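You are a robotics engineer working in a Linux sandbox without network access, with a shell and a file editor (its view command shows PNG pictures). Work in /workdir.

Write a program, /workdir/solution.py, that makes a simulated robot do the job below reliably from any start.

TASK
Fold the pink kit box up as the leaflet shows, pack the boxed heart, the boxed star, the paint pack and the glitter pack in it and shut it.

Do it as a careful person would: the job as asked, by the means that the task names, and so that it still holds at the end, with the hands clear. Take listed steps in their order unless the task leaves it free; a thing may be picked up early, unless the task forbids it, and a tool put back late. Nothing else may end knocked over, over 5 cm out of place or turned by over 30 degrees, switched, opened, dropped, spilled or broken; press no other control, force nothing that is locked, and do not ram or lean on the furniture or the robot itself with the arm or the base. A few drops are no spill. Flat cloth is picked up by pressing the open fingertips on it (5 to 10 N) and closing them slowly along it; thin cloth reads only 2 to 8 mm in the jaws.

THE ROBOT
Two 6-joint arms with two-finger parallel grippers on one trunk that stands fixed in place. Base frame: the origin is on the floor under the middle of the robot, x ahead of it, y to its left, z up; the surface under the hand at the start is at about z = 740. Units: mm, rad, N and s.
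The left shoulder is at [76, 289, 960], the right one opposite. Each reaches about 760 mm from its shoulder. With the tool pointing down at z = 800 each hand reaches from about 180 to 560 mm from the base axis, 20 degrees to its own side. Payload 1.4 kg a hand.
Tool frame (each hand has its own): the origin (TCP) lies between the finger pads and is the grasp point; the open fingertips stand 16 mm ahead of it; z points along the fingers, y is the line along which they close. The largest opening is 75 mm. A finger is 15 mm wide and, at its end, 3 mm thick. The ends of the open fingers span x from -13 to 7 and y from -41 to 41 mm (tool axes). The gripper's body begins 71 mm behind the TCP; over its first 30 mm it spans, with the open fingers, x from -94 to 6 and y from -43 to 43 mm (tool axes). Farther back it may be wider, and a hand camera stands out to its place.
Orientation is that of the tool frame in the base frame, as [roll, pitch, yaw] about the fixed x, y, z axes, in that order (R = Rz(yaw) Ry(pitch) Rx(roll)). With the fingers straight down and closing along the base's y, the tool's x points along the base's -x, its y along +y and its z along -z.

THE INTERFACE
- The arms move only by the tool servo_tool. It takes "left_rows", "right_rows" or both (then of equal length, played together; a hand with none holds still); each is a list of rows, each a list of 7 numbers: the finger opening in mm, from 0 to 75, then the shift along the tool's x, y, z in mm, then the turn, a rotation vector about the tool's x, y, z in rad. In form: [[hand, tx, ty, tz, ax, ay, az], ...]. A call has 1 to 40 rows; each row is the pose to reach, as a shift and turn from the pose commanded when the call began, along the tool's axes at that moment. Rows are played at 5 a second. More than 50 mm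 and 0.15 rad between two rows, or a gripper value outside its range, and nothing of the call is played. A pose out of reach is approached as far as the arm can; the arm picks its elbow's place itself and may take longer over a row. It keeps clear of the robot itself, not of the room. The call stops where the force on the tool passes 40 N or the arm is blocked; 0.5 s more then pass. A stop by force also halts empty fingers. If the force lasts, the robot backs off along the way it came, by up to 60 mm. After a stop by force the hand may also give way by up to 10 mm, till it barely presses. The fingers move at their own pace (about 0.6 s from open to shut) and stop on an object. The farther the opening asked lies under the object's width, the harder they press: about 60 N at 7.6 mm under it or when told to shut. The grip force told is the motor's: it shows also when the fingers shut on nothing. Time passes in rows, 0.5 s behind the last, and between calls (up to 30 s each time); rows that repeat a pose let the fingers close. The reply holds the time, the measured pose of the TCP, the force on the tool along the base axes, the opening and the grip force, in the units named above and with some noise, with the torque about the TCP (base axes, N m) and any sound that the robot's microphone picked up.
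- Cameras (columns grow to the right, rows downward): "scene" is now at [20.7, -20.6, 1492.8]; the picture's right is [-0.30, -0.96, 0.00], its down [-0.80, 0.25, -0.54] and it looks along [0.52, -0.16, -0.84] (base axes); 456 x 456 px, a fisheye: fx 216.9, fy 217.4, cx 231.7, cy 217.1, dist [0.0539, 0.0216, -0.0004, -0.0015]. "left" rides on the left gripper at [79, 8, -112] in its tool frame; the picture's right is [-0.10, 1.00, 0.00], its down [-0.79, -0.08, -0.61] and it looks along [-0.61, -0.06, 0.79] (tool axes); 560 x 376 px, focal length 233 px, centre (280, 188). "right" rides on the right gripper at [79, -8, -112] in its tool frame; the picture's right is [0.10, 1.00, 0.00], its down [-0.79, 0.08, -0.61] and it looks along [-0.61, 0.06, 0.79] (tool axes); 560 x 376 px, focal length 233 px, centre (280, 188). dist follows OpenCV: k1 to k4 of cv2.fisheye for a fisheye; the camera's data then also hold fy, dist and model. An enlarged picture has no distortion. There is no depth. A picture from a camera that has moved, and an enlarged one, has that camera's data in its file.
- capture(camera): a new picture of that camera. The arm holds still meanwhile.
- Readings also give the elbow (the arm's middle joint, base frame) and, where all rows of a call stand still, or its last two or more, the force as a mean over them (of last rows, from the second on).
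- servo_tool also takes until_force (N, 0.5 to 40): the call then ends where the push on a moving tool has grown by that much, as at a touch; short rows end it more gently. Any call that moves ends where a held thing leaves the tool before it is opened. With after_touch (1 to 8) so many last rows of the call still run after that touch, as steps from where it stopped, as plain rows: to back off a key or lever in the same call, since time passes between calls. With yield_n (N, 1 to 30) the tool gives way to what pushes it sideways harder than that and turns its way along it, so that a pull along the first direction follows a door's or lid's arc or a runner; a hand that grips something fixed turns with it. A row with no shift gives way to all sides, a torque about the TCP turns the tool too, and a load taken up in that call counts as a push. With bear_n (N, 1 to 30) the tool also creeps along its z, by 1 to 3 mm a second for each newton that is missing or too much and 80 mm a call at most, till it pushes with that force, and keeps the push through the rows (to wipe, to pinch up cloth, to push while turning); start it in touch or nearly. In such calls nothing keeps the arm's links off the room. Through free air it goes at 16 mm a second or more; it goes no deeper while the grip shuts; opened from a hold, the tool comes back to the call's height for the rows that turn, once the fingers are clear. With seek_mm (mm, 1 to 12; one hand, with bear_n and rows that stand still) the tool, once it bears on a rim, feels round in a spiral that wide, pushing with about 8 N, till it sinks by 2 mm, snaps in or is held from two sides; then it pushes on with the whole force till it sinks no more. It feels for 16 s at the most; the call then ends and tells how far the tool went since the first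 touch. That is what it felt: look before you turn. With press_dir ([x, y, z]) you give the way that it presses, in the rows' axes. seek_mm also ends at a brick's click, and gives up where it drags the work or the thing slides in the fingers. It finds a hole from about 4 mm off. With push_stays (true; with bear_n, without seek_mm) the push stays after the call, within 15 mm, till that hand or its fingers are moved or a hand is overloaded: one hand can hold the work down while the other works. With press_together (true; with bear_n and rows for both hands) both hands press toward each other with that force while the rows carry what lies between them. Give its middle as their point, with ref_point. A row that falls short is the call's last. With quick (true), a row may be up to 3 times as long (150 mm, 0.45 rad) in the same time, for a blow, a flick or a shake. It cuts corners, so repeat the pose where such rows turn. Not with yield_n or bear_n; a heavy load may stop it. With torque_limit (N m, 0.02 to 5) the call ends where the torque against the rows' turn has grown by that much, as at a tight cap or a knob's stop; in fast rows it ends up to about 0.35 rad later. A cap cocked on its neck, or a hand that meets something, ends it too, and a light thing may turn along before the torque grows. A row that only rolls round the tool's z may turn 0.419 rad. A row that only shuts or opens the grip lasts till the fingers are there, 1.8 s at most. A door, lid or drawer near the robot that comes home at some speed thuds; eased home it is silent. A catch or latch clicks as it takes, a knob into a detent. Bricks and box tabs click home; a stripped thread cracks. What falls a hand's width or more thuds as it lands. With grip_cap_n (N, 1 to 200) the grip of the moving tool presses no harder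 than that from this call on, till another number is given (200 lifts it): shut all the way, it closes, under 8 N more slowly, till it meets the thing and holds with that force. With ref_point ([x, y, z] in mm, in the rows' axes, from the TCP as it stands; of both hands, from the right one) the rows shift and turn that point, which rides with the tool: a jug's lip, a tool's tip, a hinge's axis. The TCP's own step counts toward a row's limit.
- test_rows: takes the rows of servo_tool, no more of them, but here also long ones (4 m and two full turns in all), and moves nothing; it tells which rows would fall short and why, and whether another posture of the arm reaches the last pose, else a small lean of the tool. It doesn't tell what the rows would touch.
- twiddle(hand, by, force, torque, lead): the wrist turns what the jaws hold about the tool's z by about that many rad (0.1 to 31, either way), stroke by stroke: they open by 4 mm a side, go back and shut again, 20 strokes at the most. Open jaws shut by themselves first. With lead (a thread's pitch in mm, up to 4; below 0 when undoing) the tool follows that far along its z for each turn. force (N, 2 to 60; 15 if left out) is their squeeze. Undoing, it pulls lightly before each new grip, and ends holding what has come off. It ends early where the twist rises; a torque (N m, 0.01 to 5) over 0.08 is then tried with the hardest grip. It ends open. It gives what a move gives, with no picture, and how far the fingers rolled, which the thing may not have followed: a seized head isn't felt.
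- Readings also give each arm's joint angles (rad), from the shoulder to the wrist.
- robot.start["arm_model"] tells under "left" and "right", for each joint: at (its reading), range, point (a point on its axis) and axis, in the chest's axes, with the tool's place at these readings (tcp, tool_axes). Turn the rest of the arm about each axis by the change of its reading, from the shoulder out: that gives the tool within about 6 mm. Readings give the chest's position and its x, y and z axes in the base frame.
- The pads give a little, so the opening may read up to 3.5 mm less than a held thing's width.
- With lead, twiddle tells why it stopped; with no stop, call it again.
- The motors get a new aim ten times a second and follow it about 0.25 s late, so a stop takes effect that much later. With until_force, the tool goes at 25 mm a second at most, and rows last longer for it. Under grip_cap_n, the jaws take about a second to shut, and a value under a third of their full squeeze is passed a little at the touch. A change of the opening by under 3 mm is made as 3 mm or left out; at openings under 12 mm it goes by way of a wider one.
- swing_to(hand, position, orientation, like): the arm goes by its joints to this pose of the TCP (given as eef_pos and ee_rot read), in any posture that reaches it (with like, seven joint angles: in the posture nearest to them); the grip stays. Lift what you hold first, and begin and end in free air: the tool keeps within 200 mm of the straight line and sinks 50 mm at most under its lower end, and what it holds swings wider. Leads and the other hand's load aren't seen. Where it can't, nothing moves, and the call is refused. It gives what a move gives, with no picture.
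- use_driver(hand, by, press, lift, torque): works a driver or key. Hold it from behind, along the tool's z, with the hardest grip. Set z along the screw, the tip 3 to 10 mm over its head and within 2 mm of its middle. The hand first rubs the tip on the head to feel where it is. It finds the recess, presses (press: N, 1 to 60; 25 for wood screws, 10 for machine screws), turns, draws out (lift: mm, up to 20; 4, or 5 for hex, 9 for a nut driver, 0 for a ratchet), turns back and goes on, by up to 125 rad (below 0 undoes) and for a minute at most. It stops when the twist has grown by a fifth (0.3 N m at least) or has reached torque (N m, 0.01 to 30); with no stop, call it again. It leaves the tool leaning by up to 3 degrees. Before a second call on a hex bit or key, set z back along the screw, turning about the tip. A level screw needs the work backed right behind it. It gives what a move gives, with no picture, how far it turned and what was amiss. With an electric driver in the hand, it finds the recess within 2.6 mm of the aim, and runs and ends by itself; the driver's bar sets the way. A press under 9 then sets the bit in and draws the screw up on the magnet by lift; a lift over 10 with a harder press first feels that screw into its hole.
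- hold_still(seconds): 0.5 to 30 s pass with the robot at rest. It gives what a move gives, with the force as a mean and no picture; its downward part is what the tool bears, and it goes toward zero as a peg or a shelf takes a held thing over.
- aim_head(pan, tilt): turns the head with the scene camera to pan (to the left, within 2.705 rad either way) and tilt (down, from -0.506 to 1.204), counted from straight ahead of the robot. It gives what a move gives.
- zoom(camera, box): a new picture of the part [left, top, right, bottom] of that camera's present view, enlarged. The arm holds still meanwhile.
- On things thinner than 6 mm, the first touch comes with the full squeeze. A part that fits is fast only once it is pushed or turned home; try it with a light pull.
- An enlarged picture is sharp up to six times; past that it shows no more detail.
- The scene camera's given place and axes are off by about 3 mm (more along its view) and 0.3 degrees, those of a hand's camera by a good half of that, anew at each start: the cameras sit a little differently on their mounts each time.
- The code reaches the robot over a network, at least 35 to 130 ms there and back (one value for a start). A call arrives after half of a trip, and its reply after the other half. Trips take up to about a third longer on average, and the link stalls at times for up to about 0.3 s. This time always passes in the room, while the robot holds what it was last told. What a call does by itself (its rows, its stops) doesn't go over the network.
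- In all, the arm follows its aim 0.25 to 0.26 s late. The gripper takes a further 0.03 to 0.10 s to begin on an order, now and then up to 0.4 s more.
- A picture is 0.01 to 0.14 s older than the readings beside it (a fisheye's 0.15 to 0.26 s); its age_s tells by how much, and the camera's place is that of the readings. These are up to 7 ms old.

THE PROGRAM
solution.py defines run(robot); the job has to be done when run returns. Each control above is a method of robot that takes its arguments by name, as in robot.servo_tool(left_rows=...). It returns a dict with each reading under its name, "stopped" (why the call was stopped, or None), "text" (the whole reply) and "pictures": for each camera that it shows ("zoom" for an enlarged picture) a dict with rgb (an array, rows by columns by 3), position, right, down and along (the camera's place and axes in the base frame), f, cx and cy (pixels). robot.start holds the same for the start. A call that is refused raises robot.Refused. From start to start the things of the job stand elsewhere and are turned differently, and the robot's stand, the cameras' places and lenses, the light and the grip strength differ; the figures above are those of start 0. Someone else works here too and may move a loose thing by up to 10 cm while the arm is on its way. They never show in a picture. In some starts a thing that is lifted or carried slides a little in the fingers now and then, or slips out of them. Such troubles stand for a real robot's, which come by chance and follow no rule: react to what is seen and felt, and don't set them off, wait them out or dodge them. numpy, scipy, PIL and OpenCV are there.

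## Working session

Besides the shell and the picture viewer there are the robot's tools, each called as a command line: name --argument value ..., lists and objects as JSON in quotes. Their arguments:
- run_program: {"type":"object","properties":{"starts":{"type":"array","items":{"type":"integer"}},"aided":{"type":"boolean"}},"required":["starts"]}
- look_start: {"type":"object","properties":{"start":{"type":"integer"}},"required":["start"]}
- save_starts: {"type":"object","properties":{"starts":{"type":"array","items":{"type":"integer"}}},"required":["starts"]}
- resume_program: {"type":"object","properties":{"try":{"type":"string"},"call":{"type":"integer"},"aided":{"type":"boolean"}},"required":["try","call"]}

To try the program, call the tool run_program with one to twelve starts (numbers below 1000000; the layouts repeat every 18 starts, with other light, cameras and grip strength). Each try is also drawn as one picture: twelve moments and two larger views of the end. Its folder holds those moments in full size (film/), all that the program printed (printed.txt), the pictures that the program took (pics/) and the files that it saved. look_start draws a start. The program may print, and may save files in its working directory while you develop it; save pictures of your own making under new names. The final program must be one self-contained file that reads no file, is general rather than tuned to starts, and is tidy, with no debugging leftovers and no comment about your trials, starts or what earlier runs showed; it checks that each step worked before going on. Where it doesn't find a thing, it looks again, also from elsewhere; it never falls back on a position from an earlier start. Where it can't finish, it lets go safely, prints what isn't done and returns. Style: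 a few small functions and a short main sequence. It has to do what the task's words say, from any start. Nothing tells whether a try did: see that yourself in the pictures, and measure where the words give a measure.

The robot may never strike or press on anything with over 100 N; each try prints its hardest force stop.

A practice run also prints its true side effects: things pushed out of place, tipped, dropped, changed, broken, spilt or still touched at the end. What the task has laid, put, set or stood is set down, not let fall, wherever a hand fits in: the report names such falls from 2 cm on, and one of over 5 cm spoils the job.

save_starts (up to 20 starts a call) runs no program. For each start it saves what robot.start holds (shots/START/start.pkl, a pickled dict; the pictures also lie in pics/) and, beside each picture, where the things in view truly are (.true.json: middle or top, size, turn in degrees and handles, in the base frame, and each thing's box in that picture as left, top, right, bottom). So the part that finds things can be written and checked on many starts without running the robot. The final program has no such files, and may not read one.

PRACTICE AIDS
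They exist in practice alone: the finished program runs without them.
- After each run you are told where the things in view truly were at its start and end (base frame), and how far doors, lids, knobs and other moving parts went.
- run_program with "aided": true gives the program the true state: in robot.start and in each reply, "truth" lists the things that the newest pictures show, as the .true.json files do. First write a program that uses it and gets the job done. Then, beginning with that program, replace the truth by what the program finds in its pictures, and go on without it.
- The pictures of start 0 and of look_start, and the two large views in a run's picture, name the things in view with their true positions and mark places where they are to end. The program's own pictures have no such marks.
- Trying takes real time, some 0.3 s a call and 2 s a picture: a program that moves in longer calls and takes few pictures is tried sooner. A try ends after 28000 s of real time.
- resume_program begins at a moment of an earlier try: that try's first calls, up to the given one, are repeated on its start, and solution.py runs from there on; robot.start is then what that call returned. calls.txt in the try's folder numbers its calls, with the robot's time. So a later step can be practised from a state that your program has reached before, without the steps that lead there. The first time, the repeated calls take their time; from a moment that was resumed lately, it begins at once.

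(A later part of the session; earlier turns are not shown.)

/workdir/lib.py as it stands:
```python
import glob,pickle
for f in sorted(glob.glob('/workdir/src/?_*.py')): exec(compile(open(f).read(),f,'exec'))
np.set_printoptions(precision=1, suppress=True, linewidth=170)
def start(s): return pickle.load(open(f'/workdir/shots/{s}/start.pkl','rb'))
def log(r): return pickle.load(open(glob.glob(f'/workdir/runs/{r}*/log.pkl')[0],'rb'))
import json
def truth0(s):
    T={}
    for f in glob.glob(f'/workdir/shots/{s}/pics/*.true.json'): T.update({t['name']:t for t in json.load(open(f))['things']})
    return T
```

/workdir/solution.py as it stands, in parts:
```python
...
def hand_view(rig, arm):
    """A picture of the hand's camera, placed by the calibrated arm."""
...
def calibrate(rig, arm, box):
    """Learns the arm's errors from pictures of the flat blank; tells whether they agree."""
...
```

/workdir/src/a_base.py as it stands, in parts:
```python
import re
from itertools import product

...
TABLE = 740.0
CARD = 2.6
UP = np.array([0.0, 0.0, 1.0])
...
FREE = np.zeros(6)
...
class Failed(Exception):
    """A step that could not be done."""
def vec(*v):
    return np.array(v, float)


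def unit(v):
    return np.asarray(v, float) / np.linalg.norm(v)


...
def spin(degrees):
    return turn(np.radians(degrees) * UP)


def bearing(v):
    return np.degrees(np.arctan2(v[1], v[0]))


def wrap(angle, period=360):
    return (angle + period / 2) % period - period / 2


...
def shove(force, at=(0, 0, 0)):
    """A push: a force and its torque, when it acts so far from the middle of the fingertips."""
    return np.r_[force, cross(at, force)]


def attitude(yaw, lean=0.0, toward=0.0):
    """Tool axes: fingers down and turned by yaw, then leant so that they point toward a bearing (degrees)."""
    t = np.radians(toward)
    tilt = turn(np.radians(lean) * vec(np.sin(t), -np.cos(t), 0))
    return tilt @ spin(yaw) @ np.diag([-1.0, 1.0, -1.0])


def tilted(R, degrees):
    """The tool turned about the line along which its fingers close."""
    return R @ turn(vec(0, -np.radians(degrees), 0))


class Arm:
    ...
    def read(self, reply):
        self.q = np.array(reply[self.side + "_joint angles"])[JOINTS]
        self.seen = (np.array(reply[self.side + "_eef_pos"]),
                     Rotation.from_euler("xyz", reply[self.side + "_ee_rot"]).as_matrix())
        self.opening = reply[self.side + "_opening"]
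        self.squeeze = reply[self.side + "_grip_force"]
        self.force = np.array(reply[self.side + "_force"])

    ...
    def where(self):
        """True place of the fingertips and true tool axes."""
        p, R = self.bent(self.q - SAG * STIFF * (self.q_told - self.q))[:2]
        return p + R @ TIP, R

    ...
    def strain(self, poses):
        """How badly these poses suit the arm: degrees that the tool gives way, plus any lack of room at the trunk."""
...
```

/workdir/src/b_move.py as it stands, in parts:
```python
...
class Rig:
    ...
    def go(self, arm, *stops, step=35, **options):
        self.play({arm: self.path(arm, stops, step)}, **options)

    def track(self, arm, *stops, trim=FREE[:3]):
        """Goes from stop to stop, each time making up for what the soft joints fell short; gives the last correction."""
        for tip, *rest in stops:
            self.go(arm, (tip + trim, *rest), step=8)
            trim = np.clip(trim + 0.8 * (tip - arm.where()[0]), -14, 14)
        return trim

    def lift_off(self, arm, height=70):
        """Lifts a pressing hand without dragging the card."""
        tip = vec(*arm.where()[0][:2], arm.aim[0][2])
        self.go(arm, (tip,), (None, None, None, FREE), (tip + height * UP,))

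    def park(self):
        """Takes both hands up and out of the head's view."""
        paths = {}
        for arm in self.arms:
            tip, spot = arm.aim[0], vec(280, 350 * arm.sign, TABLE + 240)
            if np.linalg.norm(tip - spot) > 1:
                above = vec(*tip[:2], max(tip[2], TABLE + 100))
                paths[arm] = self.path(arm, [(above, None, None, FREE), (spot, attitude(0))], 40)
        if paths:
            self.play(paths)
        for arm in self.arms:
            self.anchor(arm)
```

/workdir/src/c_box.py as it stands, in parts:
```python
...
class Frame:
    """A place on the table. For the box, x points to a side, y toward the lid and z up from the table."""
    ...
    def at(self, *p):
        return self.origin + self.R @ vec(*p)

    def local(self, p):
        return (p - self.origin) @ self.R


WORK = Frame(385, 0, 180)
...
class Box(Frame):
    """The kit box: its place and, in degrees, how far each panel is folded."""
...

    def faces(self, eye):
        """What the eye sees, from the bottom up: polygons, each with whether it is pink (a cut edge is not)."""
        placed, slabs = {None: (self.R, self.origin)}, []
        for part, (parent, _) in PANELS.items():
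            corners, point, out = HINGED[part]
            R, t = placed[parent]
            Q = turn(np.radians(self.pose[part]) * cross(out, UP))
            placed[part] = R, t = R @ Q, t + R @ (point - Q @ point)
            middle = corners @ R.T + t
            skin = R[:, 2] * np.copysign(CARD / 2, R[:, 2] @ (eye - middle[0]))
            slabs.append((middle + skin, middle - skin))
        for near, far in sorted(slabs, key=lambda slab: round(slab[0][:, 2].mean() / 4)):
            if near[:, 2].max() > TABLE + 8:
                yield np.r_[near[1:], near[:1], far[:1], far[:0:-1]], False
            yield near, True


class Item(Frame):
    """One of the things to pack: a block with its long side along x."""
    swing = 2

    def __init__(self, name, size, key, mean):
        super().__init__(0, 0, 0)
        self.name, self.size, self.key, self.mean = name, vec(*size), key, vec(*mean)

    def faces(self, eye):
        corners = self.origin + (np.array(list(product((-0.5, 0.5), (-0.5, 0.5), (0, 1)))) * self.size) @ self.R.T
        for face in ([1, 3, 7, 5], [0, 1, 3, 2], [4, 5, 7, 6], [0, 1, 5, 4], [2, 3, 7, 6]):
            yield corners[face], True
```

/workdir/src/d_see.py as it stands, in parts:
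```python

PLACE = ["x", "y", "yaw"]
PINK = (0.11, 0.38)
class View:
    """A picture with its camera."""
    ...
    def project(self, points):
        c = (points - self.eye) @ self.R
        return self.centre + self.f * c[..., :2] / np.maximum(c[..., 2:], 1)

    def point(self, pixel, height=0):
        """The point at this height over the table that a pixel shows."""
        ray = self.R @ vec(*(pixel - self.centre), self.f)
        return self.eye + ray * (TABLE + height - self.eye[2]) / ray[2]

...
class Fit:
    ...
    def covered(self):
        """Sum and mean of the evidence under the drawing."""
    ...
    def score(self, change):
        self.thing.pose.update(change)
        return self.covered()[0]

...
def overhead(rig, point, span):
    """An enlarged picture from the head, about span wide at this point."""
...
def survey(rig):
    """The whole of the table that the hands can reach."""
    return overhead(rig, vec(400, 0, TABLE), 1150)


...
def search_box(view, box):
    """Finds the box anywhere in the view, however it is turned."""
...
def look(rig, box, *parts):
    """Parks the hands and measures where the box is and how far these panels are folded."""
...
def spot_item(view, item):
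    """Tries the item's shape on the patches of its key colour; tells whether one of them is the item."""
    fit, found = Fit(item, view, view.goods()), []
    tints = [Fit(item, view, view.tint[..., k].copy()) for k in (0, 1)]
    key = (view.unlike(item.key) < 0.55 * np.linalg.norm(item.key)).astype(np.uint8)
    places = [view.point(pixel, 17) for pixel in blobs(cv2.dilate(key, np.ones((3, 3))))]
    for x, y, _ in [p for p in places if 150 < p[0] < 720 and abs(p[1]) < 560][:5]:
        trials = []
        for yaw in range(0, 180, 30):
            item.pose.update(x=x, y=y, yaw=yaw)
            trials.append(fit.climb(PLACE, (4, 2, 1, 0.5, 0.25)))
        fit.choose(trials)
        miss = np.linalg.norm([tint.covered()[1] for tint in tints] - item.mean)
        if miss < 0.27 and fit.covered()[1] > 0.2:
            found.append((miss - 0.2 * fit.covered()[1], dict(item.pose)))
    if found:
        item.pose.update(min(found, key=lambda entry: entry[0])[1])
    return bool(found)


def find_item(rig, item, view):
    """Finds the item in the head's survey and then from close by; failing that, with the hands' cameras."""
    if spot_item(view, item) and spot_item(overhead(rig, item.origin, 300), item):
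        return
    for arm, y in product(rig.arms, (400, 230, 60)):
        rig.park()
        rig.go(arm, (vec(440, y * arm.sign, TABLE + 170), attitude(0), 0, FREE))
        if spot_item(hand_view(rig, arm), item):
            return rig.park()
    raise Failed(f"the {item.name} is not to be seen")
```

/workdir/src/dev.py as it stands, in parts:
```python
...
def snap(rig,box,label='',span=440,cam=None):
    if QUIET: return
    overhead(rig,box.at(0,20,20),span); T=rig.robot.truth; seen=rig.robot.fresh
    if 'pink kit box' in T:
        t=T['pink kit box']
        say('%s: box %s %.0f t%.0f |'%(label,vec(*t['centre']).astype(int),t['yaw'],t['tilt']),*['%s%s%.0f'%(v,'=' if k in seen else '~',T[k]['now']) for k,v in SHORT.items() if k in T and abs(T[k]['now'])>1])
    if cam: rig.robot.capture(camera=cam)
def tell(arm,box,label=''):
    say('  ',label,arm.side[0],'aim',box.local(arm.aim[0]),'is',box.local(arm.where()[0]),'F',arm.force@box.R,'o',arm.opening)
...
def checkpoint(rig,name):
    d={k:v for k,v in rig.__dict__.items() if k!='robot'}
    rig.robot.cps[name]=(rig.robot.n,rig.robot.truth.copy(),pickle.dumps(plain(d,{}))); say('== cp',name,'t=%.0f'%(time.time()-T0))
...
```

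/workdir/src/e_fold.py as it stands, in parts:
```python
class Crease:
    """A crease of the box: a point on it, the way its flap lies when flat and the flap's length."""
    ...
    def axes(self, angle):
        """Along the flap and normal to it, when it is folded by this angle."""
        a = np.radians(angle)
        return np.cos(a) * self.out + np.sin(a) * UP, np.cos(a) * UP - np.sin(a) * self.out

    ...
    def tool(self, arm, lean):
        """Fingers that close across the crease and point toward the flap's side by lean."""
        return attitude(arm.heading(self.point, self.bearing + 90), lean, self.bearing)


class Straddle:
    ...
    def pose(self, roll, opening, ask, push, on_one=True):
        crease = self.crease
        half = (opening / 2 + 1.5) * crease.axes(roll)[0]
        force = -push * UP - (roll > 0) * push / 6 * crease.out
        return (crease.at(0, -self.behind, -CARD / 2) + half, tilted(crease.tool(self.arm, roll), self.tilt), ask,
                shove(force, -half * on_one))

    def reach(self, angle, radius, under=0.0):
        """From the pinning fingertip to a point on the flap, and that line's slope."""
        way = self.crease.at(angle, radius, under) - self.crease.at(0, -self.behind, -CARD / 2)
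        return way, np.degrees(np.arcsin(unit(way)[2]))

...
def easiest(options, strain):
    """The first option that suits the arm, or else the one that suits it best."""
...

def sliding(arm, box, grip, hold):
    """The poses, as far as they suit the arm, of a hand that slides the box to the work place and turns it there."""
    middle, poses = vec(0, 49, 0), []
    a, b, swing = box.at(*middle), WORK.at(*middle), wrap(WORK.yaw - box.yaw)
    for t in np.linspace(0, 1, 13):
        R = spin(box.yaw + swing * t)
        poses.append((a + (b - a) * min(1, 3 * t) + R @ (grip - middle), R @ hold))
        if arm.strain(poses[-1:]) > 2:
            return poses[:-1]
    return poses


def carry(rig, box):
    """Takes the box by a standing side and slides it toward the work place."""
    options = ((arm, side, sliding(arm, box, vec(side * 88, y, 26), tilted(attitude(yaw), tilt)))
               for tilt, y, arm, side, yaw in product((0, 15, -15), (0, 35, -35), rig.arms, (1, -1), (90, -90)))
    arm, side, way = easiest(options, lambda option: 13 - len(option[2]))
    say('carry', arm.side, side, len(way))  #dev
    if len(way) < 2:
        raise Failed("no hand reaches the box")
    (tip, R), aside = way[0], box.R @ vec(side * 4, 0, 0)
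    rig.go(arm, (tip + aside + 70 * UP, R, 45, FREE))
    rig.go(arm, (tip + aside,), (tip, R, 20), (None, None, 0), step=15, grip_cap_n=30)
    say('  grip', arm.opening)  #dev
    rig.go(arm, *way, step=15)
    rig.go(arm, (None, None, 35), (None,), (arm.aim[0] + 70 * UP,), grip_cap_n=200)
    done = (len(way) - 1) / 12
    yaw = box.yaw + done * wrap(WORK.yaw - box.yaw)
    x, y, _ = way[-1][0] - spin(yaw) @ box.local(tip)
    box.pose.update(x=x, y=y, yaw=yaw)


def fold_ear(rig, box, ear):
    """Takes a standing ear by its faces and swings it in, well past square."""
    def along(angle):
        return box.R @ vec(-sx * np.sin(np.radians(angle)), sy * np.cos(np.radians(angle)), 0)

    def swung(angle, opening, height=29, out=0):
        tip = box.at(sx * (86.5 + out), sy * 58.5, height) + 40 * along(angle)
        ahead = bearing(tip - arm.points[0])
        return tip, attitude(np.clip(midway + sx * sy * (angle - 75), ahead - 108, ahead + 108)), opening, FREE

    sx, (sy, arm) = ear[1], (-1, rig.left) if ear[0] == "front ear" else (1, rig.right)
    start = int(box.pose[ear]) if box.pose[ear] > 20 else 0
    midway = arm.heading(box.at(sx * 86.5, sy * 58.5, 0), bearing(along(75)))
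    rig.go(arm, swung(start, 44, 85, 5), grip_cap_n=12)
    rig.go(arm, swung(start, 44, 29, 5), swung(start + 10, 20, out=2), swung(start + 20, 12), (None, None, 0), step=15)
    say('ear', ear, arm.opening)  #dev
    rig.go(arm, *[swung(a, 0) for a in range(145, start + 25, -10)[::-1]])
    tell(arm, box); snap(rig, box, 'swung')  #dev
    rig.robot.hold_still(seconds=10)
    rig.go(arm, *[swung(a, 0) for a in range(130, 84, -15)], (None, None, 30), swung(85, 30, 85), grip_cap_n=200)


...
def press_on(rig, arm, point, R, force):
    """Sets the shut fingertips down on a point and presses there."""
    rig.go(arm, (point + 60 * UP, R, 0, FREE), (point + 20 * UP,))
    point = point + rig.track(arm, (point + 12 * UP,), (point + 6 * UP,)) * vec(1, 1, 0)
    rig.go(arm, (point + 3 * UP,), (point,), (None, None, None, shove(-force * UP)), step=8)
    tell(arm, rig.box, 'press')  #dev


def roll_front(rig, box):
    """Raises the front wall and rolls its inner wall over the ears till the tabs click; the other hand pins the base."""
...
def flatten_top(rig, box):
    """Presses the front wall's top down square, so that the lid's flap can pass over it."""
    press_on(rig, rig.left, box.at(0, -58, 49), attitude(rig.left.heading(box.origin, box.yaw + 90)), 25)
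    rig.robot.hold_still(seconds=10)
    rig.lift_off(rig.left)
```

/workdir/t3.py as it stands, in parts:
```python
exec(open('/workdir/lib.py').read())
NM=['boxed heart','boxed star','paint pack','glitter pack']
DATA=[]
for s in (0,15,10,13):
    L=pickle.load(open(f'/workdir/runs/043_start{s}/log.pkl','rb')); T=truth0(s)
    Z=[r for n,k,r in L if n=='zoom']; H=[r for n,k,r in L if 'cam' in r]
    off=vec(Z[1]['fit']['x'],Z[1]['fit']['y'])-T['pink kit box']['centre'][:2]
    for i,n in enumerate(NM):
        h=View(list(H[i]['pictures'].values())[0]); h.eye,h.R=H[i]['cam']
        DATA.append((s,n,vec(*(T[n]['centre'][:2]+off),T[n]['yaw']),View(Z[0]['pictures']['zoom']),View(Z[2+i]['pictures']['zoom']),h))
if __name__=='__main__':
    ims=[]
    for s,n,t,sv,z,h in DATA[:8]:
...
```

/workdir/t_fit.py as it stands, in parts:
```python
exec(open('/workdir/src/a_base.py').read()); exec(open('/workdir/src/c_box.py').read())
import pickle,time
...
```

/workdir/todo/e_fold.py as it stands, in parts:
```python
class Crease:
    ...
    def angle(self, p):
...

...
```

```bash
cd /workdir; python3 - <<'EOF'
s=open('src/e_fold.py').read()
old=s[s.index('def sliding(arm'):s.index('def carry(rig')]
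new='''def underway(box):
    """The places that the box passes as it slides to the work place and turns there."""
    middle, places = vec(0, 49, 0), []
    a, b = box.at(*middle), WORK.at(*middle)
    for t in np.linspace(0, 1, 13):
        yaw = box.yaw + t * wrap(WORK.yaw - box.yaw)
        places.append(Frame(*(a + (b - a) * min(1, 3 * t) - spin(yaw) @ middle)[:2], yaw))
    return places


def sliding(arm, box, grip, hold):
    """The poses of a hand that takes the box along this way, as far as they suit the arm."""
    poses = [(place.at(*grip), place.R @ hold) for place in underway(box)]
    return list(takewhile(lambda pose: arm.strain([pose]) < 2, poses))


'''
s=s.replace(old,new)
old=s[s.index('    done = (len(way) - 1) / 12'):s.index('def fold_ear(')]
s=s.replace(old,'''    box.pose.update(underway(box)[len(way) - 1].pose)


''')
s=s.replace("lambda option: 13 - len(option[2])","lambda option: len(underway(box)) - len(option[2])")
open('src/e_fold.py','w').write(s)
s=open('src/a_base.py').read()
s=s.replace('from itertools import product','from itertools import product, takewhile')
open('src/a_base.py','w').write(s)
s=open('src/c_box.py').read()
old=s[s.index('class Item(Frame):'):s.index('    def faces(self, eye):\n        corners = self.origin')]
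new='''class Item(Frame):
    """A block to pack: its size, key and mean tint, its place in the box and the way the fingers are turned to put it there."""
    swing = 2

    def __init__(self, name, size, key, mean, place, across):
        super().__init__(0, 0, 0)
        self.name, self.size, self.key, self.mean = name, vec(*size), key, vec(*mean)
        self.place, self.across = place, across

    def corners(self):
        return self.origin + (np.array(list(product((-0.5, 0.5), (-0.5, 0.5), (0, 1)))) * self.size) @ self.R.T

'''
s=s.replace(old,new)
s=s[:s.index('    def faces(self, eye):\n        corners = self.origin')]+'''    def faces(self, eye):
        corners = self.corners()
        return [(corners[face], True) for face in ([1, 3, 7, 5], [0, 1, 3, 2], [4, 5, 7, 6], [0, 1, 5, 4], [2, 3, 7, 6])]


KIT = (("paint pack", (75, 26, 17), (-0.85, 0.9), (-0.45, 0.46), (-26, -20), 0),
       ("glitter pack", (40, 26, 17), (-1.17, -0.24), (-0.58, -0.16), (44, -20), 0),
       ("boxed heart", (56, 46, 17), (0.93, 1.33), (0.11, 0.5), (-35, 24), 90),
       ("boxed star", (56, 46, 17), (-0.85, 0.9), (-0.21, 0.07), (35, 24), 90))
'''
open('src/c_box.py','w').write(s)
s=open('src/b_move.py').read()
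s=s.replace('''    def park(self):''','''    def let_go(self):
        """Eases off and opens both hands where they are."""
        for arm in self.arms:
            self.go(arm, (*arm.where(), None, FREE), (None, None, min(75, arm.opening + 20)), grip_cap_n=200)

    def park(self):''')
open('src/b_move.py','w').write(s)
EOF
cat > src/f_pack.py <<'EOF'


def holding(place, hold, height=0):
    """The hand's pose when it holds an item that lies at this place, or so high over it."""
    return place.at(0, 0, 4 + height), place.R @ hold


def take(rig, item, goals, turns):
    """Grips the item so that it can be laid at one of the goals; gives the arm, its hold, the goal and the width held."""
    arms = sorted(rig.arms, key=lambda arm: np.linalg.norm(item.origin - arm.points[0]))
    for _ in range(3):
        options = [(arm, tilted(attitude(yaw + flip), tilt), goal, item.size[0 if yaw else 1])
                   for tilt, arm, yaw, flip, goal in product((15, 28, 5), arms, turns, (0, 180), goals)]
        arm, hold, goal, width = easiest(options, lambda o: o[0].strain([holding(item, o[1])]) + o[0].strain([holding(o[2], o[1])]))
        rig.go(arm, (*holding(item, hold, 110), min(75, width + 30), FREE), holding(item, hold, 55))
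        before = Frame(**item.pose)
        if not spot_item(hand_view(rig, arm), item):
            raise Failed(f"the {item.name} is gone")
        item.pose["yaw"] = before.yaw + wrap(item.yaw - before.yaw, 180)
        say('take', item.name, arm.side, width, 'tilt %.0f' % np.degrees(np.arccos(-hold[2, 2])), item.origin[:2], item.origin[:2] - before.origin[:2], round(item.yaw - before.yaw))  #dev
        if np.linalg.norm(item.origin - before.origin) < 12 and abs(item.yaw - before.yaw) < 12:
            break
        arms = [arm]
    rig.track(arm, holding(item, hold, 40), holding(item, hold, 22), holding(item, hold, 0))
    tell(arm, item)  #dev
    if arm.where()[0][2] > TABLE + 12:
        raise Failed(f"the fingers do not get round the {item.name}")
    rig.go(arm, (None, None, 0), grip_cap_n=25)
    say('  grip', arm.opening)  #dev
    if abs(arm.opening + 1 - width) > 4:
        raise Failed(f"the {item.name} is not in the fingers")
    return arm, hold, goal, width


def lay_down(rig, arm, place, hold, width, floor):
    """Lowers the held item till it rests on the floor of this place, then opens the fingers a little and leaves."""
    rig.track(arm, *[holding(place, hold, floor + height) for height in (24, 12, 2, -1)])
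    tell(arm, place, 'laid')  #dev
    if arm.where()[0][2] > TABLE + floor + 10:
        raise Failed("something is in the item's way")
    rig.go(arm, (None, None, width + 7), grip_cap_n=200)
    rig.go(arm, (arm.aim[0] + 30 * UP,), (arm.aim[0] + 90 * UP,), step=12)


def move_item(rig, item, goal, turns, height, floor=0):
    """Carries the item at this height and lays it at the goal. If it does not go down there, it is put back."""
    arm, hold, goal, width = take(rig, item, [Frame(*goal.origin[:2], goal.yaw + flip) for flip in (0, 180)], turns)
    yaws = [bearing(-(place.R @ hold)[:, 0]) for place in (item, goal)]
    halfway = Frame(*(item.origin + goal.origin)[:2] / 2, item.yaw + (yaws[1] - yaws[0]) / 2)
    way = [holding(place, hold, height) for place in (item, halfway, goal)]
    try:
        rig.go(arm, *way, step=25)
        if arm.opening > width - 6:
            trim = rig.track(arm, holding(goal, hold, height - 6))
            rig.go(arm, (holding(goal, hold, max(height - 20, floor + 24))[0] + trim,), step=10)
            return lay_down(rig, arm, goal, hold, width, floor)
    except Failed:
        if arm.opening > width - 6:
            rig.go(arm, *way[::-1], step=25)
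            lay_down(rig, arm, item, hold, width, 0)
        raise
    raise Failed(f"the {item.name} slipped from the fingers")


def cramped(box, point):
    """By how much a point lacks room from the blank, now, on its way and at the work place, or lies too far to reach."""
    gaps = []
    for place in underway(box):
        x, y, _ = place.local(point)
        gaps.append(np.hypot(max(0, abs(x) - 131), max(0, abs(y - 49) - 209)))
    return max(0, 75 - min(gaps), np.hypot(point[0] - 60, abs(point[1]) - 300) - 460)


def free_spot(view, box, item):
    """A bare spot on the table, near the item and out of the blank's way."""
    around = np.array([vec(x, y, 0) for x, y in product(range(-56, 57, 8), repeat=2) if np.hypot(x, y) < 60])
    spots = []
    for x, y in product(range(280, 541, 20), range(-540, 541, 20)):
        spot = vec(x, y, TABLE)
        pixels = view.project(spot + around)[:, ::-1].T
        tints = [map_coordinates(view.tint[..., k], pixels, order=1, cval=1) for k in (0, 1)]
        if np.mean(np.hypot(*tints) > 0.2) < 0.03:
            spots.append(spot)
    if not spots:
        raise Failed("there is no bare spot on the table")
    return min(spots, key=lambda spot: 30 * cramped(box, spot + 8 * unit(box.origin - spot)) + np.linalg.norm(spot - item.origin))


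def put_aside(rig, box, item):
    """Moves an item that lies where the box is to be folded."""
    def lay_aside():
        spot = free_spot(survey(rig), box, item)
        say('aside', item.name, item.origin[:2], '->', spot[:2], cramped(box, spot))  #dev
        move_item(rig, item, Frame(*spot[:2], 0), (0, 90) if item.size[0] < 60 else (0,), 30)

    find_item(rig, item)
    achieve(rig, f"moving the {item.name} aside", lambda: cramped(box, item.origin) < 8, lay_aside, lambda: find_item(rig, item), 4)


def inside(box, item):
    """Whether the item lies on the box's floor, clear of where the wings and the flap come down."""
    x, y, _ = box.local(item.corners()).T
    return np.abs(x).max() < 78 and -44 < y.min() and y.max() < 57


def pack(rig, box, item):
    def lay_in():
        goal = Frame(*box.at(*item.place, 0)[:2], box.yaw)
        move_item(rig, item, goal, (item.across,), 70 if box.local(item.origin)[1] < 60 else 95, CARD)

    def check():
        look(rig, box)
        find_item(rig, item)
        say('packed?', item.name, box.local(item.origin), round(wrap(item.yaw - box.yaw, 180)))  #dev

    find_item(rig, item)
    achieve(rig, f"packing the {item.name}", lambda: inside(box, item), lay_in, check, 5)
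EOF
python3 - <<'EOF'
s=open('/workdir/src/d_see.py').read()
s=s.replace('''def find_item(rig, item, view):
    """Finds the item in the head's survey and then from close by; failing that, with the hands' cameras."""
    if spot_item(view, item) and spot_item(overhead(rig, item.origin, 300), item):
        return
''','''def find_item(rig, item):
    """Finds the item with the head, first on the whole table and then from close by; failing that, with the hands' cameras."""
    rig.park()
    if spot_item(survey(rig), item) and spot_item(overhead(rig, item.origin, 300), item):
        return
    say('not seen by the head', item.name)  #dev
''')
s=s.replace('''overhead(rig, vec(400, 0, TABLE), 1150)''','''overhead(rig, vec(430, 0, TABLE), 1150)''')
open('/workdir/src/d_see.py','w').write(s)
EOF
cat > src/g_shut.py <<'EOF'


def lower_lid(rig, box):
    """The left hand holds a side wall down while the right one pushes the lid up and over, till the wings are in."""
    def raising(angle):
        along, normal = back.axes(max(angle, 62))
        tip = back.at(angle, back.length) - np.interp(angle, [15, 62], [14, 28]) * along - 3 * normal
        return tip, back.tool(arm, -45), 0, back.force(max(angle, 40), 1.5)

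    def lowering(angle):
        return lid.at(angle, np.interp(angle, [90, 140], [85, 75]), 3), None, 0, lid.force(angle, 2.8)

    holder, arm = rig.arms
    back, lid = Crease(box, -50, 61.5, 90, 159.5), Crease(box, -50, 61.5, 90, 113.5, 47.3)
    press_on(rig, holder, box.at(-86.5, -38, 46), Crease(box, 0, -61.5, -90, 45).tool(holder, -45), 22)
    rig.go(arm, (back.at(0, 200, -110), back.tool(arm, -45), 0, FREE))
    rig.go(arm, (back.at(0, 190, -6),), (back.at(0, 146, -6),), *map(raising, range(18, 60, 6)), step=12)
    tell(arm, box); snap(rig, box, 'a54', 520)  #dev
    rig.go(arm, *map(raising, range(60, 91, 6)), *map(lowering, range(96, 121, 6)), step=12)
    tell(arm, box); snap(rig, box, 'a120', 520)  #dev
    rig.go(arm, *map(lowering, range(126, 151, 6)), step=12)
    tell(arm, box); snap(rig, box, 'a150', 520)  #dev
    rig.go(holder, (vec(*holder.where()[0][:2], holder.aim[0][2]),), (None, None, None, FREE), (box.at(-86.5, -110, 90),))
    tell(arm, box); snap(rig, box, 'free', 520)  #dev


def tuck_flap(rig, box):
    """The left fingers straddle the flap's crease and steer the flap in, while the right ones back the box."""
    def steering(angle, bend):
        along, normal = lid.axes(angle + bend)
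        on_flap, on_lid = lid.at(angle, 113.5) + 24 * along - 1.3 * normal, lid.at(angle, 88, 1.3)
        on_flap[2] = max(on_flap[2], TABLE + 49)
        across = on_lid - on_flap
        lean = np.degrees(np.arcsin(unit(across)[2]))
        force = np.clip((bend - 53) / 10, 0, 4) * normal + np.interp(angle, [163, 168], [1, 4]) * lid.axes(angle)[1]
        return (on_flap + on_lid) / 2, front.tool(arm, -max(lean, 5)), np.linalg.norm(across), shove(force)

    arm, backing = rig.arms
    lid, front = Crease(box, 30, 61.5, 90, 113.5, 47.3), Crease(box, 30, -61.5, -90, 45)
    tip, R, opening, _ = steering(148, 55)
    rig.go(arm, (tip + box.R @ vec(0, -50, 35), R, opening, FREE), (tip + 15 * UP,))
    trim = rig.track(arm, (tip + 8 * UP,), (tip + 3 * UP,), steering(149, 56))
    tell(arm, box); snap(rig, box, 'taken')  #dev
    foot = box.at(30, 65, 0)
    rig.go(backing, (backing.aim[0] + box.R @ vec(0, 25, 20), None, 0, FREE), (box.at(30, 100, 60), lid.tool(backing, -17)),
           (foot + box.R @ vec(0, 8, 10),))
    rig.go(backing, (foot + 4 * UP,), (foot,), (None, None, None, shove(-20 * UP)), step=5)
    tell(backing, box); snap(rig, box, 'backed')  #dev
    trim = rig.track(arm, *[steering(*w) for w in ((150, 70), (150, 85), (151, 100), (152, 112), (153, 115), (156, 115), (159, 115))], trim=trim)
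    tell(arm, box); snap(rig, box, 'a159')  #dev
    trim = rig.track(arm, *[steering(*w) for w in ((162, 112), (165, 105), (168, 100), (171, 95))], trim=trim)
    tell(arm, box); snap(rig, box, 'a171')  #dev
    rig.track(arm, *[steering(*w) for w in ((175, 90), (178, 88), (181, 88))], trim=trim)
    tell(arm, box); snap(rig, box, 'a181')  #dev
    rig.robot.hold_still(seconds=20)
    rig.lift_off(backing)
    tip = arm.where()[0]
    rig.go(arm, (tip, None, None, FREE), (tip + 8 * UP,), step=2)
    rig.go(arm, (tip + 80 * UP,), step=10)
EOF
cat > src/h_main.py <<'EOF'


def achieve(rig, task, done, act, check, tries=3):
    """Acts and checks, again and again, till the task is done."""
    for _ in range(tries):
        if done():
            return
        try:
            act()
        except Failed as reason:
            say('!!', task, reason)  #dev
            print(f"Trouble while {task}: {reason}.")
            rig.let_go()
        check()
    if not done():
        raise Failed(f"{task} did not work")


def fetch(rig, box):
    """Brings the box to the work place, with its front toward the left arm and its lid toward the right one."""
    achieve(rig, "sliding the box into reach",
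            lambda: np.linalg.norm(box.origin - WORK.origin) < 25 and abs(wrap(box.yaw - WORK.yaw)) < 10,
            lambda: carry(rig, box), lambda: look(rig, box), 4)


def fold(rig, box, panel, angle, method, tries=3, **how):
    """Works on a panel till it stays folded by this angle."""
    def act():
        if panel[0] != "side":
            fetch(rig, box)
        method(rig, box, panel, **how)

    name = panel if isinstance(panel, str) else panel[0]
    achieve(rig, f"folding the {name}", lambda: box.pose[panel] >= angle, act, lambda: look(rig, box, panel), tries)


def get_ready(rig):
    """Finds the flat blank and calibrates both arms on it."""
    rig.park()
    rig.robot.aim_head(pan=0.0, tilt=1.1)
    rig.head, box = View(rig.robot.capture(camera="scene")["pictures"]["scene"]), Box(*WORK.origin[:2], 0)
    rig.box = box  #dev
    search_box(survey(rig), box)
    look(rig, box)
    for arm in rig.arms:
        for _ in range(3):
            before, agreed = box.origin, calibrate(rig, arm, box)
            look(rig, box)
            if agreed and np.linalg.norm(box.origin - before) < 3:
                break
        else:
            raise Failed(f"the {arm.side} arm could not be calibrated")
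    return box


def lock_front(rig, box):
    def act():
        fetch(rig, box)
        roll_front(rig, box)

    def check():
        look(rig, box, "front wall", ("side", 1), ("side", -1))
        if box.pose["front wall"] < 78:
            look(rig, box, "wall top", "inner wall", "front wall")

    fold(rig, box, "front wall", 8, tip_up)
    checkpoint(rig, 'ftip')  #dev
    achieve(rig, "rolling the front wall", lambda: box.pose["front wall"] >= 78, act, check)
    flatten_top(rig, box)
    look(rig, box)


def shut(rig, box):
    def act():
        fetch(rig, box)
        lower_lid(rig, box)
        tuck_flap(rig, box)

    def check():
        box.pose.update({"back wall": 89, "lid": 91, "flap": 88})
        look(rig, box, "back wall", "lid")

    achieve(rig, "shutting the lid", lambda: box.pose["back wall"] + box.pose["lid"] > 173, act, check)
EOF
cat > e1.py <<'EOF'
def s_ready(rig):
    get_ready(rig); rig.items=[Item(*k) for k in KIT]
def s_aside(rig):
    for it in rig.items: put_aside(rig,rig.box,it)
    look(rig,rig.box)
def s_sides(rig):
    for s in(1,-1): fold(rig,rig.box,('side',s),74,pry,7,upto=140,hold=15)
def s_turned(rig): fetch(rig,rig.box)
def s_ears(rig):
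    for e in product(('front ear','back ear'),(1,-1)): fold(rig,rig.box,e,76,fold_ear)
def s_front(rig): lock_front(rig,rig.box)
def s_wings(rig):
    for s in(1,-1): fold(rig,rig.box,('wing',s),92,pry,7,upto=165,hold=20)
def s_flap(rig): fold(rig,rig.box,'flap',35,pry,5,press=28,squeeze=18)
def s_btip(rig): fold(rig,rig.box,'back wall',7,tip_up)
def s_packed(rig):
    for it in rig.items: pack(rig,rig.box,it)
def s_shut(rig): shut(rig,rig.box)
STEPS='ready aside sides turned ears front wings flap btip packed shut'.split()
def experiment(rig):
    for n in STEPS[STEPS.index(FROM)+1 if FROM else 0:STEPS.index(UPTO)+1]:
        globals()['s_'+n](rig); checkpoint(rig,n)
EOF
cat > build.py <<'EOF'
"""build.py exp.py upto [run checkpoint [from]] -> solution.py (dev build)"""
import sys,glob,pickle,base64
s=''.join(open(f).read() for f in sorted(glob.glob('src/?_*.py')))+open('src/dev.py').read()+open(sys.argv[1]).read()
res=None; frm=None
if len(sys.argv)>3:
    cp=pickle.load(open(glob.glob(f'runs/{sys.argv[3]}*/cps.pkl')[0],'rb'))[sys.argv[4]]; res=base64.b64encode(pickle.dumps(cp)).decode(); print('resume at call',cp[0]); frm=sys.argv[-1]
s+=f'\nRESUME={res!r}\nFROM={frm!r}\nUPTO={sys.argv[2]!r}\n'
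compile(s,'solution.py','exec'); open('solution.py','w').write(s)
EOF
cat > t8.py <<'EOF'
exec(open('t3.py').read().split("if __name__")[0])
import time
say=lambda *a:None
K={k[0]:k for k in KIT}
for s,n,t,*views in DATA:
    out=[]
    for v in views:
        it=Item(*K[n]); t0=time.time(); ok=spot_item(v,it)
        out.append('%s %s %.1fs'%(ok,vec(*(it.origin[:2]-t[:2]),wrap(it.yaw-t[2],180)),time.time()-t0))
    b=truth0(s)['pink kit box']; b=Box(*b['centre'][:2],b['yaw']); t0=time.time(); sp=free_spot(views[0],b,it)
    print(s,n[:7],*out,'|',it.origin[:2].round(),'%.0f'%cramped(b,it.origin),sp[:2],'%.0f %.1fs'%(cramped(b,sp),time.time()-t0))
EOF
python3 t8.py
```

```text
0 boxed h True [-2.6  2.1 -1. ] 0.4s True [-3.7  2.4  0. ] 0.3s True [-1.5  1.  -0.5] 0.3s | [323. 233.] 33 [280. 300.] 0 0.4s
0 boxed s True [-6.   2.7  2. ] 0.4s True [-1.8  3.1  0. ] 0.3s True [-3.3  1.  -1. ] 0.3s | [509. 232.] 14 [460. 300.] 0 0.5s
0 paint p True [-1.5 -0.7  1. ] 0.6s True [ 0.6 -0.2 -1. ] 0.4s True [-1.5  1.5 -1. ] 0.4s | [ 510. -192.] 75 [ 500. -360.] 0 0.4s
0 glitter True [-1.  -5.2  3. ] 0.5s True [-0.8 -2.7  1. ] 0.3s True [ 0.9 -1.2  1. ] 0.3s | [ 293. -427.] 0 [ 340. -380.] 0 0.4s
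15 boxed h True [ 2.6 -2.2  0. ] 0.5s True [ 3.2 -1.2  0. ] 0.3s True [ 0.5  2.  -1. ] 0.3s | [318. 329.] 18 [360. 400.] 0 0.4s
15 boxed s True [-1.1 -3.  87. ] 1.2s True [ 0.5 -1.9  0. ] 1.6s True [-0.3  0.7  1. ] 0.3s | [529. 427.] 26 [420. 400.] 0 0.4s
15 paint p True [ 107.3 -410.9   43. ] 1.2s True [1.7 3.5 0.5] 0.4s True [ 1.1  4.1 -1. ] 0.8s | [ 324. -113.] 75 [ 500. -360.] 0 0.4s
15 glitter True [0.4 2.1 0. ] 0.5s True [ 0.1  2.6 -1. ] 0.3s True [-0.1  1.8  0.5] 0.4s | [492. -27.] 75 [ 500. -360.] 0 0.4s
10 boxed h True [ 1.4 -1.   0. ] 0.5s True [ 0.6 -1.5  0.5] 0.3s True [-3.  -0.6  0. ] 0.4s | [418. 361.] 0 [360. 320.] 0 0.5s
10 boxed s True [-0.3 -5.   1. ] 0.9s True [-0.3  0.4 -0.5] 0.3s True [-3.9  2.4  1. ] 0.3s | [461. 230.] 29 [520. 300.] 0 0.4s
10 paint p True [1.8 1.6 0.5] 0.9s True [0.9 1.9 0. ] 0.4s True [2.7 1.7 0. ] 0.5s | [ 308. -185.] 75 [ 300. -380.] 0 0.3s
10 glitter True [-1.  1.  0.] 0.5s True [-1.5  1.4  0. ] 0.4s True [ 1.  -2.5  0. ] 0.4s | [ 538. -153.] 75 [ 520. -360.] 4 0.3s
13 boxed h True [-0.9 -1.1  0. ] 0.4s True [ 0.1 -0.1  0. ] 0.3s True [-4.5  3.2 -0.5] 0.4s | [391. 374.] 0 [320. 380.] 0 0.4s
13 boxed s True [-2.6  1.3  0. ] 0.6s True [-0.3 -0.9 -0.5] 0.3s True [-4.1  1.2 -1. ] 0.3s | [576. 272.] 57 [500. 380.] 0 0.5s
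13 paint p True [-1.4 -2.9 -4. ] 0.8s True [-0.6 -2.3 -1. ] 0.3s True [-1.1 -0.2  0. ] 0.6s | [ 278. -161.] 75 [ 280. -360.] 0 0.5s
13 glitter True [-0.9 -2.1 -2. ] 0.5s True [-1.1 -1.2 -0.5] 0.4s True [-3.2  0.2  0. ] 0.4s | [537. -44.] 82 [ 500. -360.] 0 0.5s
```

```bash
cd /workdir; python3 - <<'EOF'
s=open('src/d_see.py').read()
old=s[s.index('        miss = np.linalg.norm([tint.covered()'):s.index('    if found:\n        item.pose.update')]
new='''        miss, (total, mean) = np.linalg.norm([tint.covered()[1] for tint in tints] - item.mean), fit.covered()
        beyond = [fit.score({"x": item.pose["x"] + dx, "y": item.pose["y"] + dy}) / max(total, 1)
                  for dx, dy, _ in np.outer((0.7, -1.4, 0.7), item.size[0] * item.R[:, 0])]
        if DEBUG: print('    ', item.origin[:2], '%.2f %.2f' % (miss, mean), np.round(beyond[:2], 2))  #dev
        if miss < 0.27 and mean > 0.2:
            found.append((miss + max(beyond[:2]) / 3, dict(item.pose)))
'''
s=s.replace(old,new)
s=s.replace('PLACE = [','DEBUG = False  #dev\nPLACE = [')
open('src/d_see.py','w').write(s)
EOF
cat > t9.py <<'EOF'
exec(open('t3.py').read().split("if __name__")[0])
DEBUG=True; np.set_printoptions(precision=2)
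K={k[0]:k for k in KIT}
for s,n,t,*views in DATA:
    if s in(15,13) and ('paint' in n or 'star' in n):
        print(s,n,t[:2])
        for v in views[:2]: spot_item(v,Item(*K[n])); print()
EOF
python3 t9.py
```

```text
15 boxed star [529.72 426.71]
     [ 351.96 -568.62] 0.39 0.98 [0.81 0.42]
     [ 428.8  -523.17] 0.46 0.99 [0.84 0.98]
     [ 319.49 -115.48] 0.28 0.41 [-0.41 -1.  ]
     [ 169.49 -448.83] 0.30 1.00 [0.94 1.02]
     [528.65 423.7 ] 0.10 0.59 [-0.25 -0.7 ]

     [530.24 424.81] 0.02 0.87 [ 0.11 -0.19]
     [593.07 557.3 ] 0.36 1.00 [0.9  0.98]
     [492.65 497.94] 0.33 0.98 [0.84 0.39]
     [592.47 519.19] 0.34 1.00 [1.01 0.1 ]
     [589.52 587.01] 0.38 1.00 [0.43 0.97]

15 paint pack [ 322.72 -117.29]
     [ 326.96 -558.62] 0.22 0.96 [0.67 0.87]
     [ 430.05 -528.17] 0.09 0.99 [0.61 1.  ]
     [ 323.74 -114.48] 0.12 0.81 [-0.34 -0.38]
     [ 163.24 -432.83] 0.28 1.00 [0.89 1.04]
     [529.65 427.2 ] 0.51 0.43 [ 0.97 -0.85]

     [ 324.42 -113.79] 0.05 0.89 [-0.31 -0.34]

13 boxed star [580.22 271.22]
     [ 278.87 -174.64] 0.28 0.50 [-0.52  0.02]
     [ 301.26 -545.67] 0.33 0.98 [0.9 0.5]
     [577.64 272.48] 0.06 0.67 [-0.09 -0.41]

     [579.93 270.29] 0.03 0.87 [ 0.02 -0.21]

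13 paint pack [ 279.22 -160.78]
     [ 277.87 -163.64] 0.09 0.83 [-0.12 -0.39]
     [ 299.76 -539.17] 0.22 0.98 [0.7  0.38]
     [579.89 272.48] 0.50 0.44 [-0.98 -1.07]

     [ 278.61 -163.03] 0.06 0.91 [-0.29 -0.31]
```

```bash
cd /workdir; python3 - <<'EOF'
s=open('src/d_see.py').read()
old=s[s.index('        miss, (total, mean) = '):s.index('    if found:\n        item.pose.update')]
new='''        pose, (total, mean) = dict(item.pose), fit.covered()
        miss = np.linalg.norm([tint.covered()[1] for tint in tints] - item.mean)
        if miss < 0.27 and mean > 0.2:
            ends = [item.at(s * 0.7 * item.size[0], 0, 0) for s in (1, -1)]
            goes_on = sum(fit.score(dict(x=x, y=y)) for x, y, _ in ends) / total
            found.append((miss + goes_on / 4, pose))
'''
s=s.replace(old,new).replace('DEBUG = False  #dev\n','')
open('src/d_see.py','w').write(s)
EOF
python3 t8.py | grep "^15 paint"; python3 build.py e1.py shut
```

```text
15 paint p True [1.  2.8 1.5] 1.2s True [1.7 3.5 0.5] 0.3s True [ 1.1  4.1 -1. ] 0.6s | [ 324. -113.] 75 [ 500. -360.] 0 0.3s
```

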